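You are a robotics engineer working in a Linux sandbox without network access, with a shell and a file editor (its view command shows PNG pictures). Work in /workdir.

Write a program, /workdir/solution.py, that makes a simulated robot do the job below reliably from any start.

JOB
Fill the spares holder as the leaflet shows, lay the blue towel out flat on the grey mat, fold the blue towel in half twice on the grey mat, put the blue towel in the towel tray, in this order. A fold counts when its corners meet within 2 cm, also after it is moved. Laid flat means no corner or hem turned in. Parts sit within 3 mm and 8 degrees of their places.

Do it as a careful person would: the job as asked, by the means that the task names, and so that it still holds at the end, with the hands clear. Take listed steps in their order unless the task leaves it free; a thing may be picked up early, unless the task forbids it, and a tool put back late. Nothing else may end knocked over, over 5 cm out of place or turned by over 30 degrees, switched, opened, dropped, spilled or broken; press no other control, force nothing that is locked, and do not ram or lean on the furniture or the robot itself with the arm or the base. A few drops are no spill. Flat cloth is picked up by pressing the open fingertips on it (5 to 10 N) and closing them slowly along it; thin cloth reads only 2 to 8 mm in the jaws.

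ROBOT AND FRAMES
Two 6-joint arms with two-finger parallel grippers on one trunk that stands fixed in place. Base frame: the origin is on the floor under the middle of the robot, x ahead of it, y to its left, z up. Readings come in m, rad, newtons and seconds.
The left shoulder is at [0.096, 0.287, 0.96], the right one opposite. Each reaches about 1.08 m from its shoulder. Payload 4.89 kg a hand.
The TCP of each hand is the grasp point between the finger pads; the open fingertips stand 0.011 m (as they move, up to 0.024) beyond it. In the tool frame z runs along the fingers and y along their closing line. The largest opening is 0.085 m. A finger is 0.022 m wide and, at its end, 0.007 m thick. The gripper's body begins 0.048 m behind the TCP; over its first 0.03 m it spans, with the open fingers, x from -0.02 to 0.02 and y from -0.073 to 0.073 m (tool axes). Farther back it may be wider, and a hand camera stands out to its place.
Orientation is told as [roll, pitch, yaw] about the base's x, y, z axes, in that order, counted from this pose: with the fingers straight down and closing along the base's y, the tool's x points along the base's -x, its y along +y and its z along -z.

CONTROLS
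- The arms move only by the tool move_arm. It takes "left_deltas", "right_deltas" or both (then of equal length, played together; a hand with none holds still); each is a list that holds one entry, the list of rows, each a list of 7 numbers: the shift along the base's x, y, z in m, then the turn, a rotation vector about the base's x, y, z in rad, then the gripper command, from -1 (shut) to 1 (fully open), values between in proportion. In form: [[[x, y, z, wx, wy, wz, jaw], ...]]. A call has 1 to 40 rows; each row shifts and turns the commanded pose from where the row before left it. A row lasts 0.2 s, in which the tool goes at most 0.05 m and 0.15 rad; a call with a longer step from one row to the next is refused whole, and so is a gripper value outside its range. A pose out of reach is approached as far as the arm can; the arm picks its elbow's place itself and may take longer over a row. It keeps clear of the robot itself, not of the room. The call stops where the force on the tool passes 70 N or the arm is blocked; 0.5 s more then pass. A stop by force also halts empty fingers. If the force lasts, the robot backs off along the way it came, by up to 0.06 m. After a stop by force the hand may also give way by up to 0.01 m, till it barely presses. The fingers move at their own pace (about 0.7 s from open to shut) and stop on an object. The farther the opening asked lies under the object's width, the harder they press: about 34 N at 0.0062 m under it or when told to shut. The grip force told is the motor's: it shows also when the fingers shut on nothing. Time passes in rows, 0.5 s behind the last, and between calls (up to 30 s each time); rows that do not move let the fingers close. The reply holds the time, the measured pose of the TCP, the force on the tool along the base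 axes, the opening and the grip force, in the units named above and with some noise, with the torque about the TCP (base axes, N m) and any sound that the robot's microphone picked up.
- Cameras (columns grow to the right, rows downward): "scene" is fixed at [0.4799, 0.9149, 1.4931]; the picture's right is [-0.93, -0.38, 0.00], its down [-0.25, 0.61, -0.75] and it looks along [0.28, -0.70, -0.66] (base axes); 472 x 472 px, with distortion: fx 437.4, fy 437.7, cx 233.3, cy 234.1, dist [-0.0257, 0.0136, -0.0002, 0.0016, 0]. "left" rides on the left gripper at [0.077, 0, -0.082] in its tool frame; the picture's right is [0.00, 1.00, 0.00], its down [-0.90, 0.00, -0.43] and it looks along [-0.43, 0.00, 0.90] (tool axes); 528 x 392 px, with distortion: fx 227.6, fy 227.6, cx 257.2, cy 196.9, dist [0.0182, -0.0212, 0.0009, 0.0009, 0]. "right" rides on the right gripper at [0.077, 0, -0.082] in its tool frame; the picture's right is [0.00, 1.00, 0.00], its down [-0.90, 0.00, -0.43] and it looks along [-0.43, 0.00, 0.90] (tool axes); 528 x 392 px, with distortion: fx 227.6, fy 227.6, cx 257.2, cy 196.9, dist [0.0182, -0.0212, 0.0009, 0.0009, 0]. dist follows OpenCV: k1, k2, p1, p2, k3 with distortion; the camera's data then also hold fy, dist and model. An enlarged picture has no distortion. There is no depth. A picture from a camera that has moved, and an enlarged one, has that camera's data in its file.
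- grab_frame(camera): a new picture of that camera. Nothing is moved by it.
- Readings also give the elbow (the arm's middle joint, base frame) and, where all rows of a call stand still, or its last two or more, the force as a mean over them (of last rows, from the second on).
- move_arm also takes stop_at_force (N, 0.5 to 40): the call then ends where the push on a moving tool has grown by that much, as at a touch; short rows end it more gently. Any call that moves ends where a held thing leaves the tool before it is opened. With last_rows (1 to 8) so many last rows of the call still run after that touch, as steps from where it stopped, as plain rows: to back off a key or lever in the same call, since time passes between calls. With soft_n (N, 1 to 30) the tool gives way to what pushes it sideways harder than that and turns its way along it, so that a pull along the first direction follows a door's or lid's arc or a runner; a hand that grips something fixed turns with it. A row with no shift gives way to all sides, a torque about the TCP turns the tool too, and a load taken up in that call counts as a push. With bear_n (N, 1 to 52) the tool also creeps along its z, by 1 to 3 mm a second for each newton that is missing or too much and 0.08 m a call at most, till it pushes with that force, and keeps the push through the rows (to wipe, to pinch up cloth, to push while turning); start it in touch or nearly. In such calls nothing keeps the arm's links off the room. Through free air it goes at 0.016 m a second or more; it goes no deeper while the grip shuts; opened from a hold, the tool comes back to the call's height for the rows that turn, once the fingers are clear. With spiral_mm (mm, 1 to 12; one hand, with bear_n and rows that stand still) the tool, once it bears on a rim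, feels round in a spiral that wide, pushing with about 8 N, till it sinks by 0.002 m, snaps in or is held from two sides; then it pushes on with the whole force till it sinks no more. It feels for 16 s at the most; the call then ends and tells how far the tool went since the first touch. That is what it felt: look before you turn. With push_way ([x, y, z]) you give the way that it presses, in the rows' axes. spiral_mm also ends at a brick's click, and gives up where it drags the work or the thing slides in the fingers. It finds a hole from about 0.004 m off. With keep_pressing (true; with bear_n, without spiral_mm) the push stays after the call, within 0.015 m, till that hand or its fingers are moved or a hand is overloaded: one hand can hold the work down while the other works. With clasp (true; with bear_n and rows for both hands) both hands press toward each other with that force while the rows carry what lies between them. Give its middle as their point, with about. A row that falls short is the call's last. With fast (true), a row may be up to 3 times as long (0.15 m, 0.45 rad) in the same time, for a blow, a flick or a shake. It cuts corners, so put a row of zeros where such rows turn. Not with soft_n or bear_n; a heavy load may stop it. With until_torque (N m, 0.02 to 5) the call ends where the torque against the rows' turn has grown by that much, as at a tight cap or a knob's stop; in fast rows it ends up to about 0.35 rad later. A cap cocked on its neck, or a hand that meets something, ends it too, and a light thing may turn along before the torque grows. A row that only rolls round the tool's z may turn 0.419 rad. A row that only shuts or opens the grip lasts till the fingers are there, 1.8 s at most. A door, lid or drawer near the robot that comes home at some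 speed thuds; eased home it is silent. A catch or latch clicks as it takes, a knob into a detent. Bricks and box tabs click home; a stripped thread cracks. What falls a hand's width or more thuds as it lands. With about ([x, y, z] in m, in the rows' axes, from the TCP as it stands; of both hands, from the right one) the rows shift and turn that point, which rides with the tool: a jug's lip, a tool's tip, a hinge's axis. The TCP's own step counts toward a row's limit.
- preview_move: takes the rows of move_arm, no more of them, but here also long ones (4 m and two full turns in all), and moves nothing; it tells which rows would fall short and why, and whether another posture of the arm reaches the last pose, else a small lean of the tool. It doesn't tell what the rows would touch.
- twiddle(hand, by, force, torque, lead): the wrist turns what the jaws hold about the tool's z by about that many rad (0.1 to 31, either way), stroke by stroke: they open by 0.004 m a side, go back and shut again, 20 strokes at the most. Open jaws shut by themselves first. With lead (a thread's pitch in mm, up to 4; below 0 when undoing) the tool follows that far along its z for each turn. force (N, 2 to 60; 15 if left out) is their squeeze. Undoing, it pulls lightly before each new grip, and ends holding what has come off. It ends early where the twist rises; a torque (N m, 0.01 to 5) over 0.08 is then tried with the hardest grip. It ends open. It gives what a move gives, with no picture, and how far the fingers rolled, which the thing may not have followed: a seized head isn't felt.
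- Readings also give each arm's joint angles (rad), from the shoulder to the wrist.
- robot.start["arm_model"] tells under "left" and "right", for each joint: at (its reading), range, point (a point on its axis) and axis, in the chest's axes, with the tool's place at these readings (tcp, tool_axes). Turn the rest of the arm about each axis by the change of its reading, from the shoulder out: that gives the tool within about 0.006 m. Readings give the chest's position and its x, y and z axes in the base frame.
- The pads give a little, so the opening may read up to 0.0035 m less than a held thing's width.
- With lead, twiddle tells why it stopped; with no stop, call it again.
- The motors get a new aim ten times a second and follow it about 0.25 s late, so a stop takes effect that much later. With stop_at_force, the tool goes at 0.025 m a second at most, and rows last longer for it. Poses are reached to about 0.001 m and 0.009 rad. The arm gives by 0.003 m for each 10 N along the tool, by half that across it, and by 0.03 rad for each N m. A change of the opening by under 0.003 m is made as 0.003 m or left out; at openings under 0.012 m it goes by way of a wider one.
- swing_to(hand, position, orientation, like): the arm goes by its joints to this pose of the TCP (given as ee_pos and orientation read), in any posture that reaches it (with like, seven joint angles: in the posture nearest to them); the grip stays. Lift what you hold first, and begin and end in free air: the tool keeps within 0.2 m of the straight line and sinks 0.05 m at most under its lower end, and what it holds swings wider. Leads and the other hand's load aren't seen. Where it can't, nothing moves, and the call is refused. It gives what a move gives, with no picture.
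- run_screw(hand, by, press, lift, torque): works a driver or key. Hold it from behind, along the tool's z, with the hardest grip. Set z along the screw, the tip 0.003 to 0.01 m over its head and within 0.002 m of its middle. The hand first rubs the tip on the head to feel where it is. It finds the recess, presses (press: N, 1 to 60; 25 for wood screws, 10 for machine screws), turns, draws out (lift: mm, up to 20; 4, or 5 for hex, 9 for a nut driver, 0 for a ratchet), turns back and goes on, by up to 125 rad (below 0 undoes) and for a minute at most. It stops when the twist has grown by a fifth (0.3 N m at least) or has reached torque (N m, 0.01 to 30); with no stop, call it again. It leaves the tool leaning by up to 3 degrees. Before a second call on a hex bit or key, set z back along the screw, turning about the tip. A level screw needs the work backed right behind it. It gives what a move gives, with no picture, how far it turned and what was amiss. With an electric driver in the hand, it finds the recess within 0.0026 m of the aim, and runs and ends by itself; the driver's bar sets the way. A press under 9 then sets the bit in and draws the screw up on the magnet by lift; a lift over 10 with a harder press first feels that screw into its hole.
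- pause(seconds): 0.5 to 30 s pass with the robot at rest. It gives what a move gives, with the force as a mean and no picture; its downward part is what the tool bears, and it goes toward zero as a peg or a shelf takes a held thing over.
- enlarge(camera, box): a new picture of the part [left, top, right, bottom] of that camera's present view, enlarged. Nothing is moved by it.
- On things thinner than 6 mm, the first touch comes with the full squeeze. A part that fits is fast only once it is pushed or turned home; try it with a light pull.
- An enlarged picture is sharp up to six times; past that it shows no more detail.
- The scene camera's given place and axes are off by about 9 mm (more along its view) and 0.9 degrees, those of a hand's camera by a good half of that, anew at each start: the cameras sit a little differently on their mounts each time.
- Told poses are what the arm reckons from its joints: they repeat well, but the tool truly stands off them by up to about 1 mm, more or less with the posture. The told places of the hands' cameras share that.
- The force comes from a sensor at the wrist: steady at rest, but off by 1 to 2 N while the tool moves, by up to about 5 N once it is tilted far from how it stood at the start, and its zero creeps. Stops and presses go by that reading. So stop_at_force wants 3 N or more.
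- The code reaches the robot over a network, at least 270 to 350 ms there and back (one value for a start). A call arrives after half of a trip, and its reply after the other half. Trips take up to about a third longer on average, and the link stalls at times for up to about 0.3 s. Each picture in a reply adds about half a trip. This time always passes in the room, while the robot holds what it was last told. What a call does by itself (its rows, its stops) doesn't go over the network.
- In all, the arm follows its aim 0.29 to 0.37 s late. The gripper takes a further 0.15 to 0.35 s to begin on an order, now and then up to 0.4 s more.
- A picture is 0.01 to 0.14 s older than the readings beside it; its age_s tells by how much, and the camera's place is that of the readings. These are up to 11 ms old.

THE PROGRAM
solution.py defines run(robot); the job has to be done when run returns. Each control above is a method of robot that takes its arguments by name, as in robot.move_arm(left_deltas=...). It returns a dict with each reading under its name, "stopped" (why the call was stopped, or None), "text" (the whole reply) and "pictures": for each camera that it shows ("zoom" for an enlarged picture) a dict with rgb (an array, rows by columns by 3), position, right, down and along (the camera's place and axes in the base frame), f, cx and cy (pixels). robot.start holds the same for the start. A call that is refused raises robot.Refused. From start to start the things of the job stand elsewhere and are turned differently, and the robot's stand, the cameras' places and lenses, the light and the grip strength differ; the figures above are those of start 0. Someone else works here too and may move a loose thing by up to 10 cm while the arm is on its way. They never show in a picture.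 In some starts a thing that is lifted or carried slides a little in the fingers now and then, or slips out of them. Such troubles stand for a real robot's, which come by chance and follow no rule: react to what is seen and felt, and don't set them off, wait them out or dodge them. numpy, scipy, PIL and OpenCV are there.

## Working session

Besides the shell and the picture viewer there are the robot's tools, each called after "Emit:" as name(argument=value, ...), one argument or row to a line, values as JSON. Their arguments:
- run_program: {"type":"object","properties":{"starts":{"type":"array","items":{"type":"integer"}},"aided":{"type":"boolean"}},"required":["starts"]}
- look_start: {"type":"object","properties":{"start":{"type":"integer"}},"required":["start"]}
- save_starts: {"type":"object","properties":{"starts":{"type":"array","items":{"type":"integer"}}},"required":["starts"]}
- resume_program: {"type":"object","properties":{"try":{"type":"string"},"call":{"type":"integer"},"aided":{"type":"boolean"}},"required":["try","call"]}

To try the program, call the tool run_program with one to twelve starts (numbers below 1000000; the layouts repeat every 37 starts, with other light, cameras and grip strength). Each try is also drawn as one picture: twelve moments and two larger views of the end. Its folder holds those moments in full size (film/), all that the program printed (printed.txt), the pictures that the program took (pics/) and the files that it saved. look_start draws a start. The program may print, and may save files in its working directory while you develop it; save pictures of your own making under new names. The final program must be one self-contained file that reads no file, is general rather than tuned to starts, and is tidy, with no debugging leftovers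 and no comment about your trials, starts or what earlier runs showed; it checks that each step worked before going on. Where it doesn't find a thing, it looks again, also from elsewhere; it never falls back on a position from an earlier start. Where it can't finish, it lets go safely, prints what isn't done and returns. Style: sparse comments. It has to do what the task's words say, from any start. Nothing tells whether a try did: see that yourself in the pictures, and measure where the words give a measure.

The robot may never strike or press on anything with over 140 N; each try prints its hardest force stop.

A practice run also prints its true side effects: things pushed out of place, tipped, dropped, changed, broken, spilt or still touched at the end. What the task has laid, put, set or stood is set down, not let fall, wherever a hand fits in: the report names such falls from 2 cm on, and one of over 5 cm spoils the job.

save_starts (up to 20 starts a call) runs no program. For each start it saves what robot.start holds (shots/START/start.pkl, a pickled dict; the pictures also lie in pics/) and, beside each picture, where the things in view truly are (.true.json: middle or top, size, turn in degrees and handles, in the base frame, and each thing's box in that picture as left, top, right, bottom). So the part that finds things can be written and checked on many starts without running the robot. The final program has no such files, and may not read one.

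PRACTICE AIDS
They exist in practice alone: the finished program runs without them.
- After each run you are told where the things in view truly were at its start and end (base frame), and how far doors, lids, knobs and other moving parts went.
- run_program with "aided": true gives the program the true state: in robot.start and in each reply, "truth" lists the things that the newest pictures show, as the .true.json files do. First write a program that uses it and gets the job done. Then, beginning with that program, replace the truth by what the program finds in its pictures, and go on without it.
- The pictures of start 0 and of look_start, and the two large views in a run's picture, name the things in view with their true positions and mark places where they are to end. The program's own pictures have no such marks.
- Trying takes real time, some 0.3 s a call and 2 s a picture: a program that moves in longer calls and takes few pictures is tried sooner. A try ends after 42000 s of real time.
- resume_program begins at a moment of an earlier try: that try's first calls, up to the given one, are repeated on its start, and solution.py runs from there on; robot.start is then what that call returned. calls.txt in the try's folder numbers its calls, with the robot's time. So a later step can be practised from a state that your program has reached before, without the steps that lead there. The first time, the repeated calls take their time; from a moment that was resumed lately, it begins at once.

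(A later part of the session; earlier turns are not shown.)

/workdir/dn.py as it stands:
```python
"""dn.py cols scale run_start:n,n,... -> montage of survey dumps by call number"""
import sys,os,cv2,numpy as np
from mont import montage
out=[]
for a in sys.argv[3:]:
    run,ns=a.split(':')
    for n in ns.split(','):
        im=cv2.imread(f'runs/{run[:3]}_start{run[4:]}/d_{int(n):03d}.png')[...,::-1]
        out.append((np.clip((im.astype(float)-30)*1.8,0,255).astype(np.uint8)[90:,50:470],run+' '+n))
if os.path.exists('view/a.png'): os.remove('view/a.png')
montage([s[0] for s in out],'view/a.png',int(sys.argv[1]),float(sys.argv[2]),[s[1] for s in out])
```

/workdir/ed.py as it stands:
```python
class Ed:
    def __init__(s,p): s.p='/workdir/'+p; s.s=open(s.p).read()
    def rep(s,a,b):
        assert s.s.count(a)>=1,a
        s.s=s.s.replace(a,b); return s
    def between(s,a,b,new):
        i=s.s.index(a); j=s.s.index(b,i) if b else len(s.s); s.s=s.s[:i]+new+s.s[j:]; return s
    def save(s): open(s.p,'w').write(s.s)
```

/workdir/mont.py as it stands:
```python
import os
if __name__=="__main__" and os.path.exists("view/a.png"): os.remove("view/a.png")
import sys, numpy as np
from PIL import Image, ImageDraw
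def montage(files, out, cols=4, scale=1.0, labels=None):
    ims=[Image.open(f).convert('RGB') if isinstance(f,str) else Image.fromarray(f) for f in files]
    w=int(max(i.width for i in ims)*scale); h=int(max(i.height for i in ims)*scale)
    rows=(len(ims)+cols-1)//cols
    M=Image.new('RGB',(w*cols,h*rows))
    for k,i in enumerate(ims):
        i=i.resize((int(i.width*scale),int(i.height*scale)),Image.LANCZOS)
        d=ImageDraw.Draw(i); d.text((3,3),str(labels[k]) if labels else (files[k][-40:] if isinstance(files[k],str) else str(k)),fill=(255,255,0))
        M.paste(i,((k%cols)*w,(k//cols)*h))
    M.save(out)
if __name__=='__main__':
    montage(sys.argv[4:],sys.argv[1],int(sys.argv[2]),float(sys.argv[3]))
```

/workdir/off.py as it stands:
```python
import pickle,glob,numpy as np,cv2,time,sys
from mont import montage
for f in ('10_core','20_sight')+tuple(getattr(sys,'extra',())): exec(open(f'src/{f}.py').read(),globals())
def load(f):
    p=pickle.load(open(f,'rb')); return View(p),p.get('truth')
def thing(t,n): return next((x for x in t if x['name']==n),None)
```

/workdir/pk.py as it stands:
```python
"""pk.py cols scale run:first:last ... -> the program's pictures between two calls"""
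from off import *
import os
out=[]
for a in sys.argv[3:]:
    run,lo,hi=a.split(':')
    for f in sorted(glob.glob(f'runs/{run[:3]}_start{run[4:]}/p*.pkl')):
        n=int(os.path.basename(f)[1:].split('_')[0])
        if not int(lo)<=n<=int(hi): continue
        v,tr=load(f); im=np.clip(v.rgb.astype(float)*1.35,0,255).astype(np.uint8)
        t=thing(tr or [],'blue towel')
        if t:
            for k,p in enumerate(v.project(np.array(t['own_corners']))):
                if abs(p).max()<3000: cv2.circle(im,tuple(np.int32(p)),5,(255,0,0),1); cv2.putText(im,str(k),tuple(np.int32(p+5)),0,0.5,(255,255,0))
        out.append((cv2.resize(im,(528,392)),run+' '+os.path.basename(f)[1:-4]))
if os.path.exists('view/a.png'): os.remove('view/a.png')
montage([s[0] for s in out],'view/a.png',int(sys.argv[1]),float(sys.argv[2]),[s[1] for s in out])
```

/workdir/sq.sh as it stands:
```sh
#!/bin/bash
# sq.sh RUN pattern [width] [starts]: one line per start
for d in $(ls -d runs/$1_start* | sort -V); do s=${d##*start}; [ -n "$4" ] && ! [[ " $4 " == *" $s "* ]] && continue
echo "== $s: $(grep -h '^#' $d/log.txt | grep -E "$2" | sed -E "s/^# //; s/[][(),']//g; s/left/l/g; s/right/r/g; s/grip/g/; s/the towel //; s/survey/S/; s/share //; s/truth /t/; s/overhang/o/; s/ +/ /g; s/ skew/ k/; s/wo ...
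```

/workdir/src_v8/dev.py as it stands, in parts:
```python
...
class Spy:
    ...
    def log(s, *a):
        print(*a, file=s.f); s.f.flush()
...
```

```bash
cd /workdir && cat t_f1.py; for s in 8 9 10 11 12 13 14 15 19 22 23 24; do grep -h '^#' runs/032_start$s/log.txt | grep -B2 '^# stage laid' | grep -v 'hung\|--' | sed -E "s/^# //; s/[][(),']//g; s/ +/ /g" | paste - - | sed "s/^/$s /"; done; python3 dn.py 4 0.9 032_8:207,222 032_22:207,222 032_23:201,216 032_10:407 032_11:645
```

```text
import re,glob,sys,numpy as np
def U(v): return v/np.linalg.norm(v)
for run in sys.argv[1:]:
  for d in sorted(glob.glob(f'runs/{run}_start*'),key=lambda s:int(s.split('start')[1])):
    L=open(d+'/log.txt').read().split('\n')
    for i,l in enumerate(L):
        if not l.startswith('# result fold1'): continue
        tw=[j for j in range(i) if ' towel [[' in L[j]]
        g=max(j for j in range(i) if L[j].startswith('# grip') and 'left' in L[j] and 'right' in L[j])
        get=lambda j:np.array(eval(re.search(r'towel (\[\[.*\]\])',L[j]).group(1)))
        c0=get(max(j for j in tw if j<g)); c1=get(tw[-1])
        P=[np.array(eval(x)) for x in re.findall(r'\| [lr] (\[.*?\])',L[g-2])]
        F=[eval(x) for x in re.findall(r'F (\[.*?\])',L[g-2])]
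        idx=[np.argmax(c0[:,:2]@w) for w in ([-1,1],[1,1],[-1,-1],[1,-1])]
        nl,fl,nr,fr=c0[idx,:2]; out=[]
        for p,(a,b) in zip(P,((nl,fl),(nr,fr))):
            u=U(b-a); out+=[(p[:2]-(a+b)/2)@u*1000,abs((p[:2]-a)@[-u[1],u[0]])*1000]
        nl,fl,nr,fr=c1[idx]; way=np.array([.707,-.707,0]); line=np.array([.707,.707,0])
        print(d[5:].replace('start','').ljust(7),'L%3.0f/%3.0f'%(np.linalg.norm(c0[idx[0]]-c0[idx[1]])*1000,np.linalg.norm(c0[idx[2]]-c0[idx[3]])*1000),''.join(map(str,idx)),'pinch l %3.0f/%2.0f r %3.0f/%2.0f'%tuple(out),re.findall(r"0\.00\d+",L[g]),'Fx',[f[0] for f in F],'Fz',[f[2] for f in F],'| far-near: left way %3.0f line %3.0f  right way %3.0f line %3.0f'%((fl-nl)@way*1000,(fl-nl)@line*1000,(fr-nr)@way*1000,(fr-nr)@line*1000),'z',np.round((c1[idx,2]-.744)*1000).astype(int))
8 grip 214 0.042 left 0.0023 0.0 right 0.0023 0.0	stage laid 218 12 12 0 -6 16 2
8 grip 324 0.042 left 0.0027 0.0 right 0.0023 0.0	stage laid 328 -4 6 0 -13 9 3
8 grip 453 0.042 left 0.0027 0.0 right 0.0027 0.0	stage laid 457 1 -4 5 1 0 -1
9 grip 233 0.042 left 0.0025 0.0 right 0.0025 0.0	stage laid 237 2 -1 3 -1 7 22
9 grip 390 0.042 left 0.0025 0.0 right 0.0027 0.0	stage laid 394 4 12 0 -3 -4 8
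10 grip 215 0.042 left 0.0027 0.0 right 0.002 0.0	stage laid 219 2 2 0 -4 8 7
10 grip 399 0.042 left 0.002 0.0 right 0.0023 0.0	stage laid 403 -5 9 9 -9 22 -1
10 grip 699 0.042 left 0.0027 0.0 right 0.002 0.0	stage laid 703 0 4 8 4 12 4
11 grip 243 0.042 left 0.0025 0.0 right 0.0025 0.0	stage laid 247 -3 1 1 2 5 4
11 grip 637 0.042 left 0.0027 0.0 right 0.0027 0.0	stage laid 641 3 13 12 -5 25 1
12 grip 286 0.042 left 0.0024 0.0 right 0.0029 0.0	stage laid 290 1 4 0 -1 -1 6
12 grip 426 0.042 left 0.0029 0.0 right 0.0029 0.0	stage laid 430 1 -2 7 -1 5 4
13 grip 226 0.042 left 0.0027 0.0 right 0.0024 0.0	stage laid 230 4 3 0 -1 4 4
13 grip 707 0.042 left 0.0027 0.0 right 0.0027 0.0	stage laid 711 -3 4 3 -1 6 8
14 grip 225 0.042 left 0.0024 0.0 right 0.0029 0.0	stage laid 229 -1 0 2 2 4 4
14 grip 384 0.042 left 0.0024 0.0 right 0.0029 0.0	stage laid 388 1 1 7 1 5 10
15 grip 215 0.042 left 0.0028 0.0 right 0.0028 0.0	stage laid 219 -1 -1 5 0 3 4
15 grip 455 0.042 left 0.0028 0.0 right 0.0028 0.0	stage laid 459 7 -7 10 14 13 -3
19 grip 216 0.042 left 0.0024 0.0 right 0.0021 0.0	stage laid 220 0 0 2 -4 9 3
22 grip 214 0.042 left 0.0029 0.0 right 0.0029 0.0	stage laid 218 13 13 0 -1 18 5
22 grip 356 0.042 left 0.0029 0.0 right 0.0029 0.0	stage laid 360 -11 0 0 5 5 7
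22 grip 756 0.042 left 0.0024 0.0 right 0.0024 0.0	stage laid 760 -4 -8 3 6 2 -1
23 grip 208 0.042 left 0.0024 0.0 right 0.0024 0.0	stage laid 212 11 13 4 -1 16 4
23 grip 320 0.042 left 0.0024 0.0 right 0.0024 0.0	stage laid 324 6 3 0 1 6 15
23 grip 469 0.042 left 0.002 0.0 right 0.0028 0.0	stage laid 473 7 -6 14 0 -1 -1
24 grip 366 0.042 left 0.0021 0.0 right 0.0021 0.0	stage laid 370 1 -5 12 -2 8 4
24 grip 567 0.042 left 0.0023 0.0 right 0.0021 0.0	stage laid 571 -4 0 3 -6 3 6
24 grip 708 0.042 left 0.0023 0.0 right 0.0021 0.0	stage laid 712 -2 4 9 8 18 -1[ WARN:0@0.310] global loadsave.cpp:275 findDecoder imread_('runs/032_start8/d_207.png'): can't open/read file: check file path/integrity
Traceback (most recent call last):
  File "/workdir/dn.py", line 8, in <module>
    im=cv2.imread(f'runs/{run[:3]}_start{run[4:]}/d_{int(n):03d}.png')[...,::-1]
       ~~~~~~~~~~~~~~~~~~~~~~~~~~~~~~~~~~~~~~~~~~~~~~~~~~~~~~~~~~~~~~~^^^^^^^^^^
TypeError: 'NoneType' object is not subscriptable
```

View /workdir/view/a.png

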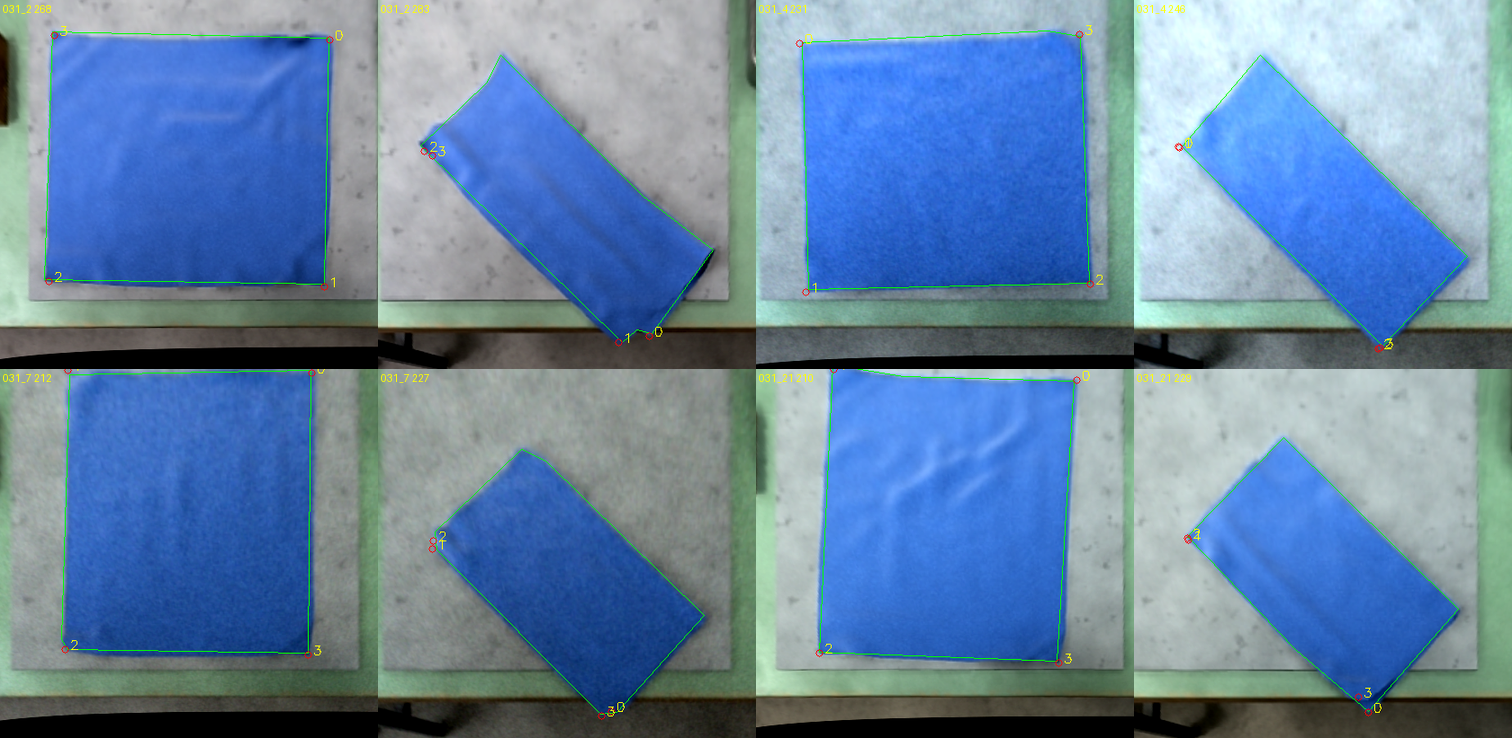

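```bash
cd /workdir && python3 t_f1.py 031 032 | sed -E "s/\['0[^]]*\] //; s/far-near: //; s/pinch //; s/ Fz \[[^]]*\]//"; python3 dn.py 4 0.9 032_8:209,222 032_22:209,222 032_23:203,216 032_10:407 032_11:645
```

```text
031_1   L315/316 2130 l   1/13 r  -1/14 Fx [-0.4, -1.1] | left way  -0 line  -1  right way   3 line  -7 z [  5   1  -9 -12]
031_2   L274/275 2310 l   1/11 r   4/12 Fx [-0.7, -2.3] | left way   3 line -10  right way  29 line -19 z [ 13   1 -20   1]
031_3   L317/317 2130 l   0/14 r  -1/10 Fx [-2.1, -2.3] | left way   1 line  -4  right way   4 line  -8 z [  2   1  -6 -14]
031_4   L277/278 1023 l   1/15 r   1/11 Fx [-0.6, -1.5] | left way  -0 line  -1  right way   2 line  -1 z [ 3  1  2 -2]
031_5   L316/316 2130 l   1/16 r   0/11 Fx [-3.3, -0.6] | left way   4 line   1  right way   8 line  -2 z [  2   1  -9 -17]
031_6   L311/316 2130 l  -1/12 r   0/15 Fx [-0.9, -1.7] | left way  -5 line  -2  right way   6 line  -4 z [  2   1 -10 -19]
031_7   L311/314 2130 l  -3/14 r   2/13 Fx [-1.9, -1.2] | left way  -7 line  -6  right way  11 line  -4 z [  2   1  -8 -19]
031_16  L313/316 2130 l   3/12 r   1/11 Fx [-1.0, -4.2] | left way   6 line  -1  right way   5 line  -6 z [ 9  6 -8 -9]
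031_17  L314/316 2130 l   2/14 r  -1/15 Fx [-0.9, -1.4] | left way  -2 line  -1  right way  -0 line  -3 z [  3   1 -10 -14]
031_20  L317/316 2130 l  -1/12 r  -1/17 Fx [-0.7, -1.1] | left way   1 line  -1  right way   4 line  -8 z [  3   1  -8 -13]
031_21  L316/316 2130 l   2/ 9 r   0/14 Fx [-0.1, -1.9] | left way  -1 line  -2  right way  -4 line -20 z [ 4  1 -2 -3]
032_8   L317/316 2130 l  -0/16 r  -1/10 Fx [-1.1, -0.3] | left way -11 line -11  right way   6 line -16 z [ 1  1 -3 -4]
032_8   L275/277 2310 l   1/15 r   1/10 Fx [-1.6, -1.0] | left way   3 line  -6  right way  16 line -10 z [ 1  1 -4 -7]
032_8   L315/315 1203 l   1/13 r   1/12 Fx [-2.8, 1.2] | left way  -1 line   4  right way   1 line   0 z [  6   1 -12 -13]
032_9   L276/273 2310 l  -1/15 r  -3/11 Fx [0.7, -0.1] | left way  -2 line   1  right way   1 line  -7 z [  4   1   7 -15]
032_9   L316/315 1203 l   1/ 9 r  -1/11 Fx [-2.0, 1.8] | left way   4 line  12  right way   3 line   4 z [  1   1  -5 -13]
032_10  L316/314 2130 l   2/13 r  -1/14 Fx [1.6, 1.4] | left way   2 line   2  right way   4 line  -8 z [  1   1  -5 -12]
032_10  L275/273 0132 l   1/13 r   2/10 Fx [2.2, 0.2] | left way   4 line  -8  right way   8 line -22 z [ 10   1 -12 -13]
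032_10  L277/273 0132 l   3/12 r  -2/13 Fx [1.2, 0.5] | left way   1 line  -4  right way  -1 line -13 z [11  4 -3 -5]
032_11  L314/318 2130 l   1/14 r  -2/13 Fx [-1.9, -0.1] | left way   3 line  -1  right way  -2 line  -5 z [  2   1  -7 -12]
032_11  L266/270 2310 l  -2/13 r   1/ 8 Fx [-0.2, 1.3] | left way  -5 line  -9  right way   5 line -25 z [11  1 -1  0]
032_12  L276/279 1023 l   2/15 r   0/14 Fx [-0.5, 0.2] | left way   2 line   5  right way   1 line   1 z [  3   3  -4 -10]
032_12  L314/316 2130 l   1/13 r  -2/11 Fx [-1.3, -2.1] | left way  -1 line   2  right way   1 line  -5 z [  8   1  -9 -13]
032_13  L318/317 2130 l  -2/13 r  -4/14 Fx [0.2, 0.0] | left way   4 line   3  right way   1 line  -4 z [  1   1  -7 -12]
032_13  L273/276 0132 l  -1/15 r  -3/14 Fx [-1.4, -0.3] | left way   2 line  -5  right way   1 line  -6 z [  9   6  -4 -13]
032_14  L313/318 2130 l  -0/14 r  -2/13 Fx [1.5, -0.5] | left way   1 line   1  right way  -3 line  -3 z [  4   2  -8 -12]
032_14  L315/311 2130 l  -1/14 r  -3/13 Fx [-1.2, -3.4] | left way  -2 line  -1  right way  -1 line  -4 z [ 7  1  2 -9]
032_15  L316/317 2130 l   2/14 r   1/15 Fx [-1.4, -1.2] | left way   1 line   1  right way   1 line  -4 z [ 6  1 -5 -9]
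032_15  L274/266 3201 l  -1/ 9 r   6/ 8 Fx [-1.9, 0.7] | left way  -4 line   9  right way  14 line  13 z [  9   1  -9 -12]
032_19  L315/314 2130 l  -2/15 r  -2/13 Fx [2.5, 0.6] | left way   0 line   0  right way   4 line  -9 z [ 3  1 -4 -7]
032_22  L316/318 2130 l  -1/15 r  -0/12 Fx [-1.2, -0.9] | left way -13 line -13  right way   1 line -18 z [ 1  1 -3 -8]
032_22  L272/274 2310 l   3/18 r  -0/13 Fx [1.1, -0.4] | left way  12 line   1  right way  -5 line  -5 z [ 1  1 -3 -8]
032_22  L277/274 3201 l  -1/12 r  -2/13 Fx [-2.7, 2.0] | left way   4 line   8  right way   6 line   2 z [4 1 0 0]
032_23  L317/316 2130 l   1/13 r   0/12 Fx [-0.2, -1.7] | left way -11 line -13  right way   1 line -16 z [ 5  1 -3 -8]
032_23  L313/312 0312 l  -0/14 r  -2/ 9 Fx [0.7, -1.4] | left way   5 line   4  right way  -0 line  -7 z [ 3  4  8 -7]
032_23  L272/277 1023 l  -3/13 r   1/14 Fx [-1.8, -0.8] | left way  -5 line   8  right way   1 line  -1 z [ 19   5 -12 -14]
032_24  L309/317 2130 l  -4/13 r  -1/12 Fx [0.4, -2.1] | left way  -1 line   5  right way   2 line  -8 z [15  2 -1 -4]
032_24  L318/314 1203 l  -1/14 r  -2/14 Fx [0.3, 1.1] | left way   4 line   0  right way   6 line  -3 z [12  9  1 -5]
032_24  L271/278 0132 l  -0/12 r  -1/10 Fx [2.7, 1.6] | left way   2 line  -4  right way  -8 line -18 z [10  1 -1  0][ WARN:0@0.054] global loadsave.cpp:275 findDecoder imread_('runs/032_start8/d_209.png'): can't open/read file: check file path/integrity
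Traceback (most recent call last):
  File "/workdir/dn.py", line 8, in <module>
    im=cv2.imread(f'runs/{run[:3]}_start{run[4:]}/d_{int(n):03d}.png')[...,::-1]
       ~~~~~~~~~~~~~~~~~~~~~~~~~~~~~~~~~~~~~~~~~~~~~~~~~~~~~~~~~~~~~~~^^^^^^^^^^
TypeError: 'NoneType' object is not subscriptable
```

View /workdir/view/a.png

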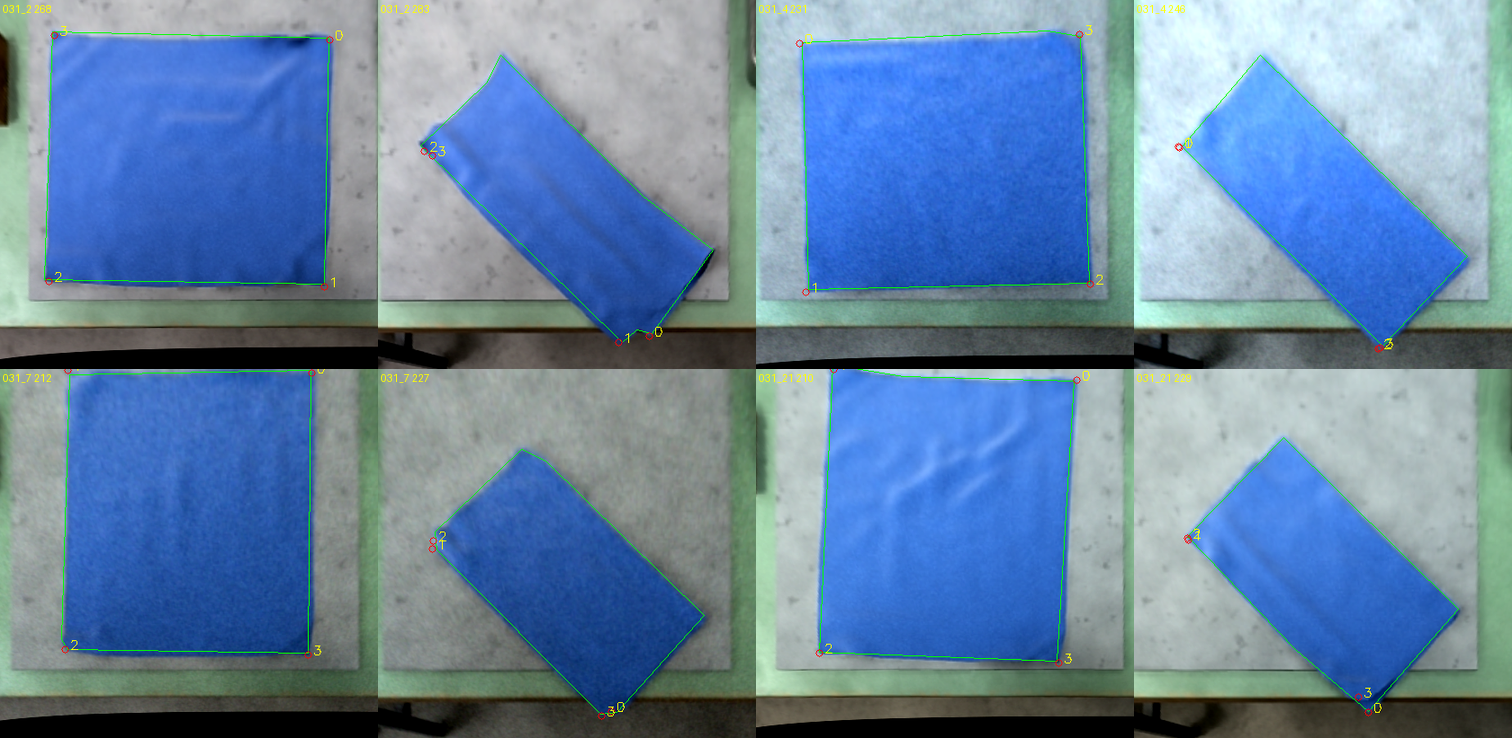

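```bash
cd /workdir && python3 - <<'EOF'
from ed import Ed
Ed('dn.py').rep("out=[]\n","out=[]\nimport glob\nif os.path.exists('view/a.png'): os.remove('view/a.png')\n").rep("f'runs/{run[:3]}_start{run[4:]}/d_{int(n):03d}.png'","max(f for f in glob.glob(f'runs/{run[:3]}_start{run[4:]}/d_*.png') if int(f[-7:-4])<=int(n))").save()
EOF
cat > t_f2.py <<'EOF'
import re,glob,sys,numpy as np
for run in sys.argv[1:]:
  for d in sorted(glob.glob(f'runs/{run}_start*'),key=lambda s:int(s.split('start')[1])):
    L=open(d+'/log.txt').read().split('\n')
    get=lambda j:np.array(eval(re.search(r'towel (\[\[.*\]\])',L[j]).group(1)))*1000
    for i,l in enumerate(L):
        if not l.startswith('# stage swung'): continue
        c=get(i-1); o=np.argsort(c[:,2]); 
        j0=max(j for j in range(i) if L[j].startswith('# result fold1')); c0=get(j0-2)
        lo=np.argsort(-c0[:,1])[:2]; hi=[k for k in o if k not in lo]; ref=np.array([*c0[lo,:2].mean(0),744])
        j=next(j for j in range(i,len(L)) if L[j].startswith('# stage fold2')); c2=get(j-1)
        r=next(j for j in range(i,len(L)) if L[j].startswith('# stage right')); c1=get(r-1)
        f=lambda a:' '.join('%3.0f'%v for v in a)
        print(d[5:].replace('start','').ljust(7),hi[0],hi[1],'swung',f(c[lo].mean(0)-ref),'|',f(c[hi].mean(0)-ref),'| off',f(c1[lo].mean(0)-ref),'| end',f(c2[lo].mean(0)-ref),'|',f(c2[hi[0]]-ref),'|',f(c2[hi[1]]-ref),'F',re.findall(r'F (\[.*?\])',L[i-2])[0],re.findall(r'w ([\d.]+)',L[i-2])[1])
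EOF
python3 t_f2.py 031 032;  python3 dn.py 4 0.7 032_8:222 032_23:216 032_10:407,253 032_11:645 032_13:264 032_22:364,394
```

```text
031_1   3 0 swung   0  -0   3 |   0 -10  29 | off   0  -0   4 | end   0  -0   2 |  -4  -2   6 |   2   0   7 F [0.5, -3.1, 0.4] 0.0028
031_2   0 1 swung   2   2   5 |   6 -55  18 | off   2   2   4 | end   2   3   4 |  22 -10  11 |   6  12   9 F [-0.7, 1.9, -0.3] 0.0024
031_3   3 0 swung   1   1   2 |  -4 -10  27 | off   1   1   2 | end   1   0   2 |  -9  -6   8 |  -3  -4  16 F [-2.6, -2.4, 0.6] 0.0016
031_4   2 3 swung   0  -2   2 |  -2 -10  47 | off   0  -2   2 | end  -0  -2   2 |  -2   8   4 |  -2   6   5 F [2.3, -0.9, -0.6] 0.0044
031_5   0 3 swung   2  -1   2 |  -0 -10  49 | off   2  -0   2 | end   2   0   2 |   3   6  10 |  -4   9   2 F [2.5, -4.9, -3.0] 0.0045
031_6   3 0 swung   0   0   2 |   3 -10  51 | off   0   0   2 | end   0   0   2 |  -2   3  13 |   2   0  18 F [-2.2, 2.6, 0.5] 0.002
031_7   3 0 swung  -0   2   2 |  14  -6  27 | off  -0   2   2 | end  -0   2   1 |   8   0  14 |  14  -2  23 F [-3.5, -0.3, 0.6] 0.0021
031_16  3 0 swung   0  -0   8 |   0  -4  28 | off   2  -1   7 | end   2  -0   6 | 108 -102   6 | 108 -110   7 F [3.7, -4.4, 1.9] 0.0019
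031_17  3 0 swung   0   0   2 |   0  -6  30 | off   0   0   2 | end   0   0   2 |  -3   2   7 |  -4   2  11 F [-1.3, -0.5, -0.4] 0.0012
031_20  3 0 swung   2  -5   2 |  -6 -10  50 | off   2  -5   2 | end   2  -5   2 | -11   6   1 |  -4   6   6 F [4.3, -4.7, -2.0] 0.0043
031_21  3 0 swung   0  -2   3 |  -3 -14  38 | off   0  -2   4 | end   0  -2   2 |  -6  -6  12 |   0   6  13 F [3.7, -5.3, -0.5] 0.0061Traceback (most recent call last):
  File "/workdir/t_f2.py", line 11, in <module>
    j=next(j for j in range(i,len(L)) if L[j].startswith('# stage fold2')); c2=get(j-1)
StopIteration
```

View /workdir/view/a.png

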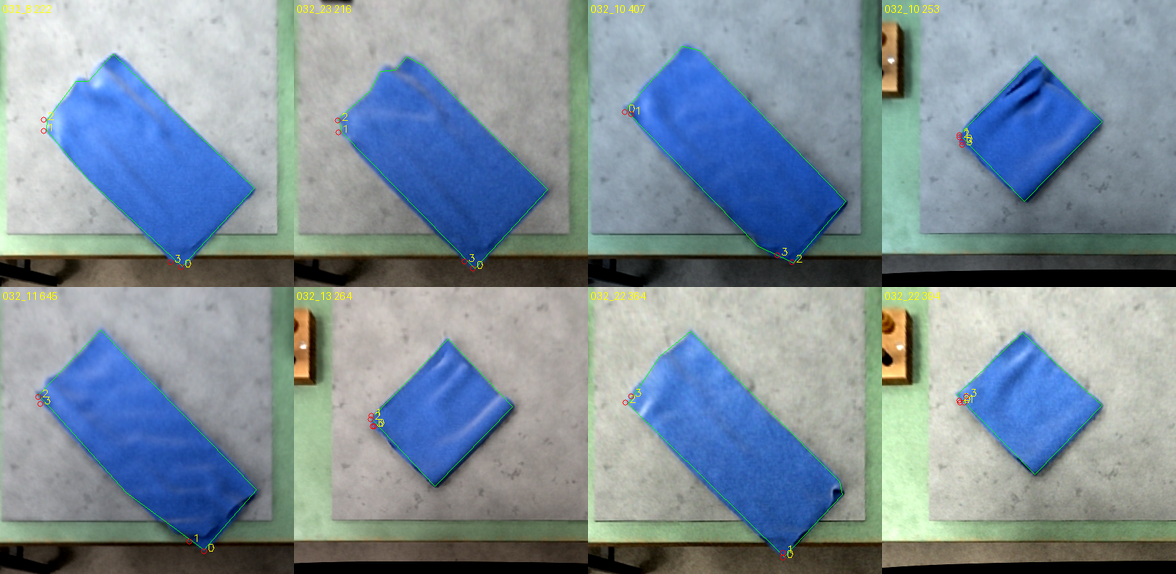

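```bash
cd /workdir && sed -i "s/if L\[j\].startswith('# stage fold2')); c2=get(j-1)/if L[j].startswith('# result fold2')); c2=get(j-2)/" t_f2.py && python3 t_f2.py 032 | sed -E 's/\| off[^|]*//'
```

```text
032_8   0 1 swung   3   2   1 |   8  -7  42 | end   2   2   1 |  13   3  14 |  -5   7   8 F [0.2, 0.0, -1.7] 0.0023
032_8   0 3 swung   0   0   4 |  -4  -8  46 | end   0   0   4 |  -8   2  11 |  -8  -2  11 F [0.8, -0.6, -2.1] 0.0021
032_9   1 0 swung   0  -2   2 |  -3 -10  45 | end  -0  -2   2 |  -6   2   1 |  -2   4  14 F [6.4, -3.9, -0.6] 0.0025
032_9   0 3 swung   0  -0   1 |   2 -12  47 | end   1   0   1 |  -0   4  11 |  -2  -1  16 F [5.0, -2.0, -0.3] 0.0025
032_10  3 0 swung   0   0   1 |  -6 -12  44 | end   0   0   1 | -12  -4  17 |  -8  -4  21 F [0.8, -0.5, -1.8] 0.002
032_10  3 2 swung   0  -2   7 |   4 -12  42 | end   0  -0   2 |  -2   2  13 |   7   2  13 F [0.7, -1.6, -2.6] 0.0035
032_11  3 0 swung   0  -2   2 |  -8 -12  47 | end   0  -2   2 |  -2   6   3 |  -6   4   9 F [-0.5, -7.4, -0.8] 0.0025
032_11  1 0 swung  -0  -2   6 |   0 -60  22 | end  -1  -1   4 |  -1 -112   3 |   1   2   8 F [0.4, -12.6, -2.5] 0.002
032_12  2 3 swung   0   0   3 |  -2 -12  46 | end   0   0   2 |  -4   4   3 |  -4   2   7 F [0.1, -3.7, -2.4] 0.002
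032_12  3 0 swung   1   2   4 |  -6 -10  47 | end   2   2   4 | -10  -1  13 |  -8  -1  13 F [-0.1, -4.0, -1.5] 0.0024
032_13  3 0 swung   0   0   1 |  -8 -13  46 | end   1   0   1 | -12  -2  12 | -12  -4  15 F [0.5, -1.8, -0.4] 0.002
032_13  3 2 swung   1   0   8 |  -2  -8  44 | end   1   0   6 |  -4   8  10 |   0  10  14 F [3.2, -5.7, -1.1] 0.0017
032_14  3 0 swung   0   0   3 |  -2  -9  48 | end   0   1   3 |  -6   3   8 |  -4   5  11 F [1.7, -1.4, -3.0] 0.0019
032_14  3 0 swung   0   0   4 |  -2  -8  48 | end   0   1   3 |  -6   4   5 |  -6   2   9 F [1.4, -1.3, -3.3] 0.0024
032_15  3 0 swung   0   0   4 |  -2 -10  47 | end   0   0   2 |  -6   2   3 |  -4   2   6 F [-0.7, -1.7, -2.4] 0.0019
032_15  1 0 swung   0   0   6 |  -2 -14  42 | end   0   2   2 |   4  -4  13 |   1  14   3 F [-0.8, -2.3, -2.2] 0.0028
032_19  3 0 swung   1  -2   2 |  -4 -12  44 | end   0  -1   2 |  -7   5   9 |   1   5  12 F [3.3, -2.6, 0.0] 0.0028
032_22  1 0 swung   2   1   1 |  -5 -10  45 | end   2   1   1 |  -4  -1  16 |  -4   5  23 F [0.6, -1.0, -1.5] 0.0024
032_22  1 0 swung   0  -1   2 |   3 -10  46 | end   0  -1   2 |   7   2   5 |   1   8   4 F [1.2, -2.3, -1.7] 0.0099
032_23  1 2 swung   0  -2   4 |  -2 -11  45 | end   2  -2   3 |  -4   0   3 |   1   2  18 F [1.8, -3.2, 0.1] 0.002
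032_23  2 3 swung   0   0  12 |   0  -4  47 | end  -0   4   6 |  -4  10  12 |  -2  10  13 F [0.7, -4.4, -0.7] 0.002
032_24  3 0 swung   0  -1   9 |  -2  -9  44 | end   0  -2  10 |  -4  -2  16 |  -2   1  20 F [1.3, -1.2, 2.4] 0.0016
032_24  0 3 swung   1  -1  10 |   4  -4  46 | end   1   0   5 |  -2  14   3 |   8  10   7 F [1.1, -2.5, 2.1] 0.0028
032_24  3 2 swung   2   0   8 |   1 -13  37 | end   2   1   6 |   2  -4  16 |  -2   9   9 F [3.4, -4.4, 1.4] 0.0016
```

```bash
cd /workdir && a=""; for s in 8 22 23 15 14 11; do n=$(grep -h '^# stage hung' runs/032_start$s/log.txt | head -1 | cut -d' ' -f4); a="$a 032_$s:$n:$((n+2))"; grep -h "^$((n-1)) \|^$((n-2)) " runs/032_start$s/log.txt | grep -o 'F \[[^]]*\]' | tr '\n' ' '; echo; done; python3 pk.py 4 0.7 $a
```

```text
F [0.5, -0.4, -0.7] F [-0.3, 0.0, -0.8] F [-0.3, -1.0, -0.6] F [0.1, 0.6, -0.4] 
F [1.0, -1.6, 0.1] F [0.2, 1.5, 0.0] F [-0.6, -1.5, 0.0] F [1.4, 0.7, -0.6] 
F [0.2, -0.3, 0.2] F [-0.5, -0.9, 0.1] F [-1.5, -1.9, 0.4] F [1.3, 0.9, 0.3] 
F [-0.2, -0.3, -0.1] F [0.3, 0.1, -0.9] F [0.2, -0.4, 0.1] F [0.5, 0.4, -0.5] 
F [0.6, -0.2, -0.7] F [-0.9, -0.2, -1.1] F [-0.2, -1.2, -0.5] F [1.0, 1.0, -2.1] 
F [-1.1, -0.8, 0.5] F [0.1, -0.6, -0.1] F [-1.0, -0.5, 0.2] F [0.0, -0.4, -0.2] 
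```

View /workdir/view/a.png

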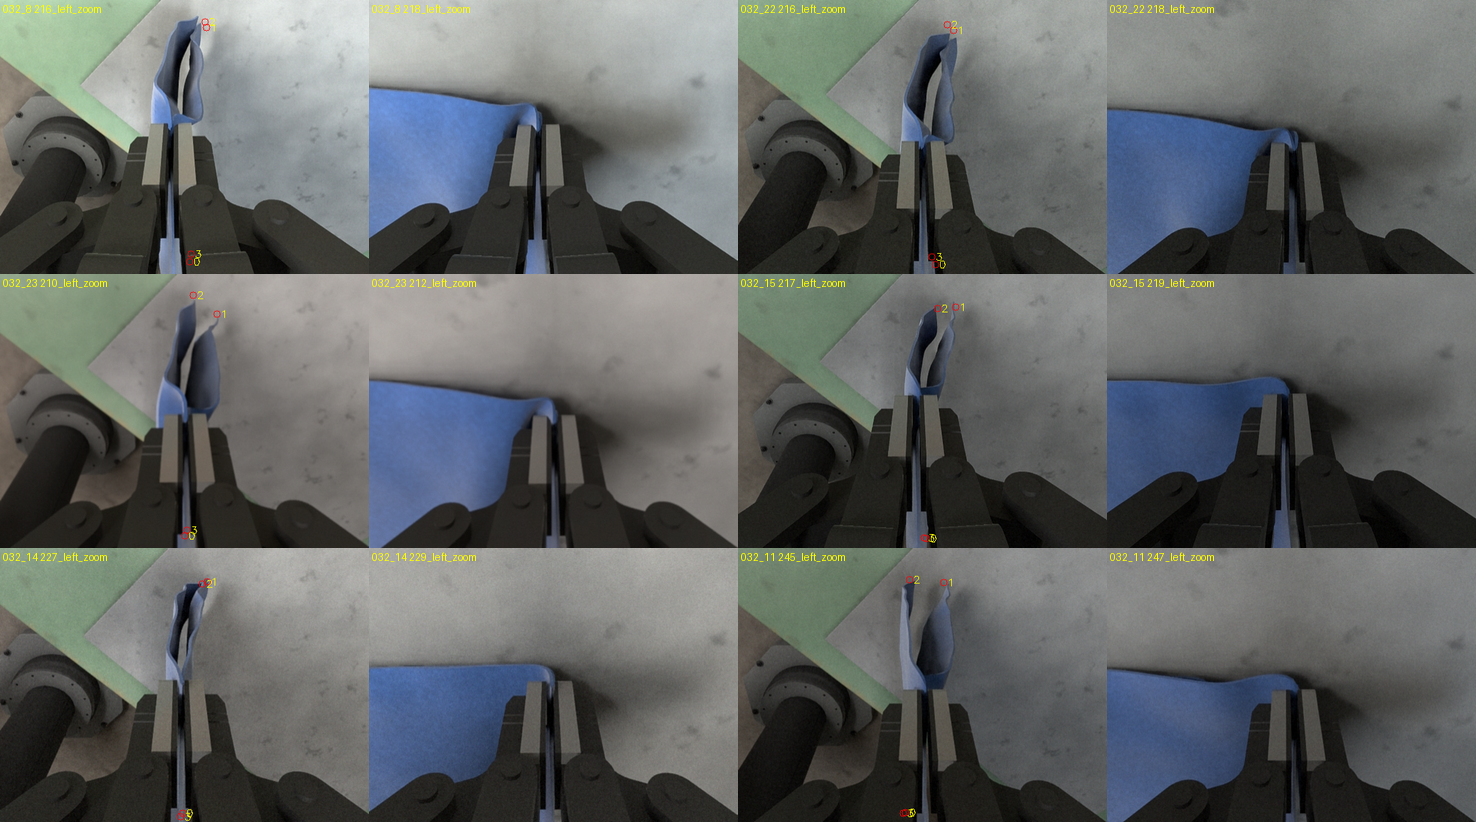

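```bash
cd /workdir; grep -n "STOP" runs/032_start19/log.txt | grep -v "as was asked" | cut -c1-330; sed -n '/^# cycle/,/^# length/p' runs/032_start19/log.txt | cut -c1-170 | head -34; grep -h '^# centre' runs/032_start*/log.txt | sed -E 's/# centre [0-9]+//; s/ +/ /g' | tr '\n' ';'; ./sq.sh 032 '^# tray' 200
```

```text
42:36 move_arm wall 81 t 74.5 | l [0.8968, 0.4726, 0.7859] F [-1.7, 0.4, 1.2] w 0.0301 {'bear_n': 8, 'push_way': [0, 0, -1], 'spiral_mm': 3} STOP stopped in row 8 (left hand): it sank and bears again, or is held from two sides; the commanded pose is now the measured one
70:56 move_arm wall 138 t 136.5 | l [0.8955, 0.3779, 0.7973] F [-0.8, 0.5, 0.5] w 0.0101 {'bear_n': 8, 'push_way': [0, 0, -1], 'spiral_mm': 3} STOP stopped in row 8 (left hand): it sank and bears again, or is held from two sides; the commanded pose is now the measured one
84:66 move_arm wall 160 t 160.2 | l [0.8979, 0.3371, 0.7966] F [-0.1, 0.7, 0.5] w 0.0101 {'bear_n': 8, 'push_way': [0, 0, -1], 'spiral_mm': 3} STOP stopped in row 8 (left hand): it sank and bears again, or is held from two sides; the commanded pose is now the measured one
98:76 move_arm wall 185 t 185.8 | l [0.8934, 0.295, 0.7981] F [0.4, -0.1, -0.4] w 0.0101 {'bear_n': 8, 'push_way': [0, 0, -1], 'spiral_mm': 3} STOP stopped in row 8 (left hand): it sank and bears again, or is held from two sides; the commanded pose is now the measured one
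112:86 move_arm wall 207 t 210.0 | l [0.8491, 0.4724, 0.7861] F [-1.3, 0.0, 3.2] w 0.0178 {'bear_n': 8, 'push_way': [0, 0, -1], 'spiral_mm': 3} STOP stopped in row 8 (left hand): it sank and bears again, or is held from two sides; the commanded pose is now the measured one
126:96 move_arm wall 230 t 236.6 | l [0.8489, 0.428, 0.7855] F [-0.8, 0.4, 1.0] w 0.0178 {'bear_n': 8, 'push_way': [0, 0, -1], 'spiral_mm': 3} STOP stopped in row 8 (left hand): it sank and bears again, or is held from two sides; the commanded pose is now the measured one
140:106 move_arm wall 252 t 260.2 | l [0.8493, 0.3838, 0.7853] F [-0.7, 0.4, 0.9] w 0.0175 {'bear_n': 8, 'push_way': [0, 0, -1], 'spiral_mm': 3} STOP stopped in row 8 (left hand): it sank and bears again, or is held from two sides; the commanded pose is now the measured one
154:116 move_arm wall 274 t 285.7 | l [0.8493, 0.3385, 0.7859] F [-1.9, 0.9, 0.4] w 0.0147 {'bear_n': 8, 'push_way': [0, 0, -1], 'spiral_mm': 3} STOP stopped in row 8 (left hand): it sank and bears again, or is held from two sides; the commanded pose is now the measured one
168:126 move_arm wall 292 t 308.9 | l [0.8472, 0.2959, 0.7873] F [-0.9, 0.1, 1.0] w 0.0147 {'bear_n': 8, 'push_way': [0, 0, -1], 'spiral_mm': 3} STOP stopped in row 8 (left hand): it sank and bears again, or is held from two sides; the commanded pose is now the measured one
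487:370 move_arm wall 1980 t 853.1 | r [0.6939, 0.0178, 0.784] F [0.9, -0.2, -0.7] w 0.0  STOP stopped in row 2 (right hand): the held thing left the tool; the commanded pose is now the measured one
544:413 move_arm wall 2300 t 937.7 | l [0.8506, 0.1693, 0.8481] F [-0.6, -0.5, 0.0] w 0.0 | r [0.85, -0.0703, 0.8469] F [0.7, -0.1, -0.6] w 0.0021  STOP stopped in row 12 (left hand): the held thing left the tool; the commanded pose is now the measured one
637:486 move_arm wall 2767 t 1088.2 | l [0.8387, 0.1704, 0.8439] F [-0.1, 0.1, 0.1] w 0.0 | r [0.8379, -0.0701, 0.8431] F [0.5, 0.2, -0.4] w 0.0021  STOP stopped in row 1 (left hand): the held thing left the tool; the commanded pose is now the measured one
824:633 move_arm wall 3970 t 1433.7 | l [0.5772, 0.1505, 0.7577] F [-4.6, 1.8, 3.1] w 0.0018 | r [0.5741, -0.0921, 0.7527] F [-6.3, 1.1, 3.6] w 0.0  STOP stopped in row 4 (right hand): the force on the tool passed its limit at 102 N (the readings are from after the stop); the commanded pose is now the measured one
906:698 move_arm wall 4385 t 1572.8 | r [0.7421, 0.0702, 1.1092] F [0.5, 0.8, 0.3] w 0.0  STOP stopped in row 12 (right hand): the held thing left the tool; the commanded pose is now the measured one
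# cycle 274 []
275 move_arm wall 1495 t 647.5 | l [0.5805, 0.4105, 1.0397] F [-0.1, 0.2, -0.3] w 0.0851 | r [0.674, -0.0493, 1.0847] F [0.5, 0.3, -0.4] w 0.0851 
276 grab_frame wall 1495 towel [[0.868, -0.24, 0.756], [0.869, -0.241, 0.745], [0.871, -0.24, 0.746], [0.865, -0.24, 0.753]] open 0.25 top 0.767
# survey 276 share 0.257 truth 0.25
277 move_arm wall 1496 t 649.2 | l [0.5806, 0.4105, 1.0397] F [0.2, 0.2, -0.2] w 0.0851 
278 move_arm wall 1499 t 653.8 | r [0.89, -0.2446, 0.8759] F [0.4, 0.5, 0.6] w 0.07 
279 enlarge wall 1499 towel [[0.868, -0.24, 0.756], [0.869, -0.241, 0.745], [0.871, -0.24, 0.746], [0.865, -0.24, 0.753]] open 0.25 top 0.767
# tip 279 right [ 0.856  -0.2382] [-26.7  -0.2] true [ 9. -2.]
280 move_arm wall 1500 t 656.2 | r [0.8768, -0.256, 0.8112] F [0.5, 0.1, 0.1] w 0.0318 
281 move_arm wall 1502 t 658.3 | r [0.8766, -0.2562, 0.7923] F [0.8, 0.3, 1.7] w 0.0318 {'stop_at_force': 6} STOP stopped in row 1 (right hand): the force on the tool cha
282 move_arm wall 1503 t 660.2 | r [0.8767, -0.2563, 0.7922] F [-0.1, -0.7, 5.9] w 0.0325 {'bear_n': 6}
283 move_arm wall 1508 t 662.2 | r [0.8874, -0.2655, 0.7927] F [-1.8, 2.5, 5.5] w 0.0 {'bear_n': 6}
284 move_arm wall 1509 t 663.5 | r [0.8876, -0.266, 0.8078] F [0.4, -0.1, -0.5] w 0.0 
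# grip 284 0.032 [('right', 0.0, 0.0)]
285 move_arm wall 1510 t 665.5 | r [0.8902, -0.2447, 0.8777] F [0.2, -0.6, -0.1] w 0.07 
286 enlarge wall 1510 towel [[0.885, -0.256, 0.755], [0.887, -0.258, 0.745], [0.889, -0.256, 0.746], [0.882, -0.256, 0.75]] open 0.26 top 0.767
# tip 286 right [ 0.8726 -0.2551] [-10.2 -17.1] true [ 9. -1.]
287 move_arm wall 1511 t 667.9 | r [0.8972, -0.2773, 0.8111] F [0.5, -0.1, 0.0] w 0.042 
288 move_arm wall 1512 t 670.1 | r [0.8974, -0.2774, 0.7908] F [0.7, 0.3, 0.8] w 0.0423 {'stop_at_force': 6} STOP stopped in row 1 (right hand): the force on the tool cha
289 move_arm wall 1514 t 672.0 | r [0.8976, -0.2776, 0.7906] F [-0.7, -0.5, 7.4] w 0.0427 {'bear_n': 6}
290 move_arm wall 1519 t 674.0 | r [0.9113, -0.2888, 0.7922] F [-2.3, 2.9, 6.7] w 0.0 {'bear_n': 6}
291 move_arm wall 1520 t 675.4 | r [0.9119, -0.2903, 0.8073] F [0.2, 0.4, -0.3] w 0.0 
# grip 291 0.042 [('right', 0.0, 0.0)]
292 move_arm wall 1521 t 677.3 | r [0.8901, -0.2447, 0.8778] F [0.4, -0.1, -0.6] w 0.0703 
293 enlarge wall 1522 towel [[0.906, -0.273, 0.755], [0.907, -0.275, 0.745], [0.909, -0.273, 0.746], [0.902, -0.274, 0.75]] open 0.26 top 0.766
# trouble 293 the towel is no longer where it lay
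294 move_arm wall 1523 t 679.1 | l [0.5806, 0.4105, 1.0397] F [-0.3, 0.7, 0.1] w 0.0851 
295 move_arm wall 1525 t 683.5 | r [0.5796, -0.3097, 1.0395] F [1.1, 0.2, -0.3] w 0.0703 
296 move_arm wall 1526 t 685.6 | l [0.5804, 0.4105, 1.0398] F [-0.2, 0.5, -0.2] w 0.0851 | r [0.6743, -0.0495, 1.0856] F [0.0, 0.3, 0.1] w 0.0851 
297 grab_frame wall 1527 towel [[0.906, -0.273, 0.755], [0.907, -0.275, 0.745], [0.909, -0.273, 0.746], [0.902, -0.274, 0.75]] open 0.26 top 0.766
# survey 297 share 0.260 truth 0.26
298 move_arm wall 1527 t 687.4 | l [0.5806, 0.4104, 1.0397] F [-0.2, 0.2, 0.0] w 0.0851 
299 move_arm wall 1529 t 691.4 | r [0.9371, -0.4028, 0.8785] F [0.5, -0.3, -0.4] w 0.0703 
300 enlarge wall 1530 towel [[0.906, -0.273, 0.755], [0.907, -0.275, 0.745], [0.909, -0.273, 0.746], [0.902, -0.274, 0.75]] open 0.26 top 0.766
 [ 8. -18.7] [98. 94.]; [-3. -0.8] [75. 80.]; [-12. -7.4] [95. 82.]; [ 14.5 -18.9] [90. 99.]; [ 5.1 -7.2] [81. 88.]; [2.6 2.3] [86. 79.]; [-14.6 2.2] [95. 74.]; [ 1.9 -16.4] [81. 98.]; [ 4.8 -12.4] [93. 83.]; [-11.2 -5.7] [91. 79.]; [-2.9 5.1] [85. 79.]; [ 24.5 -16.8] [101. 97.]; [-11.8 -4.9] [91. 79.]; [-12.8 11.4] [84. 93.]; [ 2.3 -15.8] [83. 97.]; [ 3. -20.9] [93. 93.]; [ 27. -20.9] [ 99. 103.]; [ 15.5 -17.7] [101. 89.]; [ 32.3 -26.5] [124. 96.]; [10.6 -9.9] [90. 91.]; [-6. -0.2] [82. 85.]; [ 21.4 -16.4] [110. 88.]; [-2.3 -7.5] [76. 85.]; [ 13.6 -12.4] [98. 82.];== 8: tray 360 0.968 -0.344 0.7314 true 3. -1.;tray 489 0.968 -0.342 0.7341 true 3. -3.;
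== 9: tray 269 0.968 -0.396 0.7994 true 3. 1.;tray 426 0.97 -0.396 0.7998 true 1. 1.;
== 10: tray 251 0.972 -0.334 0.692 true 1. 3.;tray 735 0.972 -0.334 0.7015 true 1. 3.;
== 11: tray 279 0.97 -0.344 0.7414 true 1. -1.;tray 673 0.968 -0.344 0.738 true 3. -1.;
== 12: tray 322 1.02 -0.446 0.7967 true 1. 1.;tray 462 1.018 -0.446 0.8004 true 3. 1.;
== 13: tray 262 1.018 -0.396 0.8328 true 3. 1.;tray 743 1.018 -0.396 0.8311 true 3. 1.;
== 14: tray 261 0.968 -0.394 0.7276 true 3. -1.;tray 420 0.966 -0.394 0.7294 true 5. -1.;
== 15: tray 251 0.97 -0.294 0.7635 true 1. -1.;tray 491 0.97 -0.294 0.7628 true 1. -1.;
== 19: tray 252 0.964 -0.296 0.7225 true 7. 1.;
== 22: tray 392 0.968 -0.344 0.7637 true 3. -1.;tray 792 0.97 -0.346 0.7583 true 1. 1.;
== 23: tray 356 0.968 -0.344 0.7562 true 3. -1.;tray 505 0.968 -0.346 0.7671 true 3. 1.;
== 24: tray 402 0.968 -0.346 0.8115 true 3. 1.;tray 603 0.968 -0.346 0.8101 true 3. 1.;tray 744 0.968 -0.344 0.815 true 3. -1.;
```

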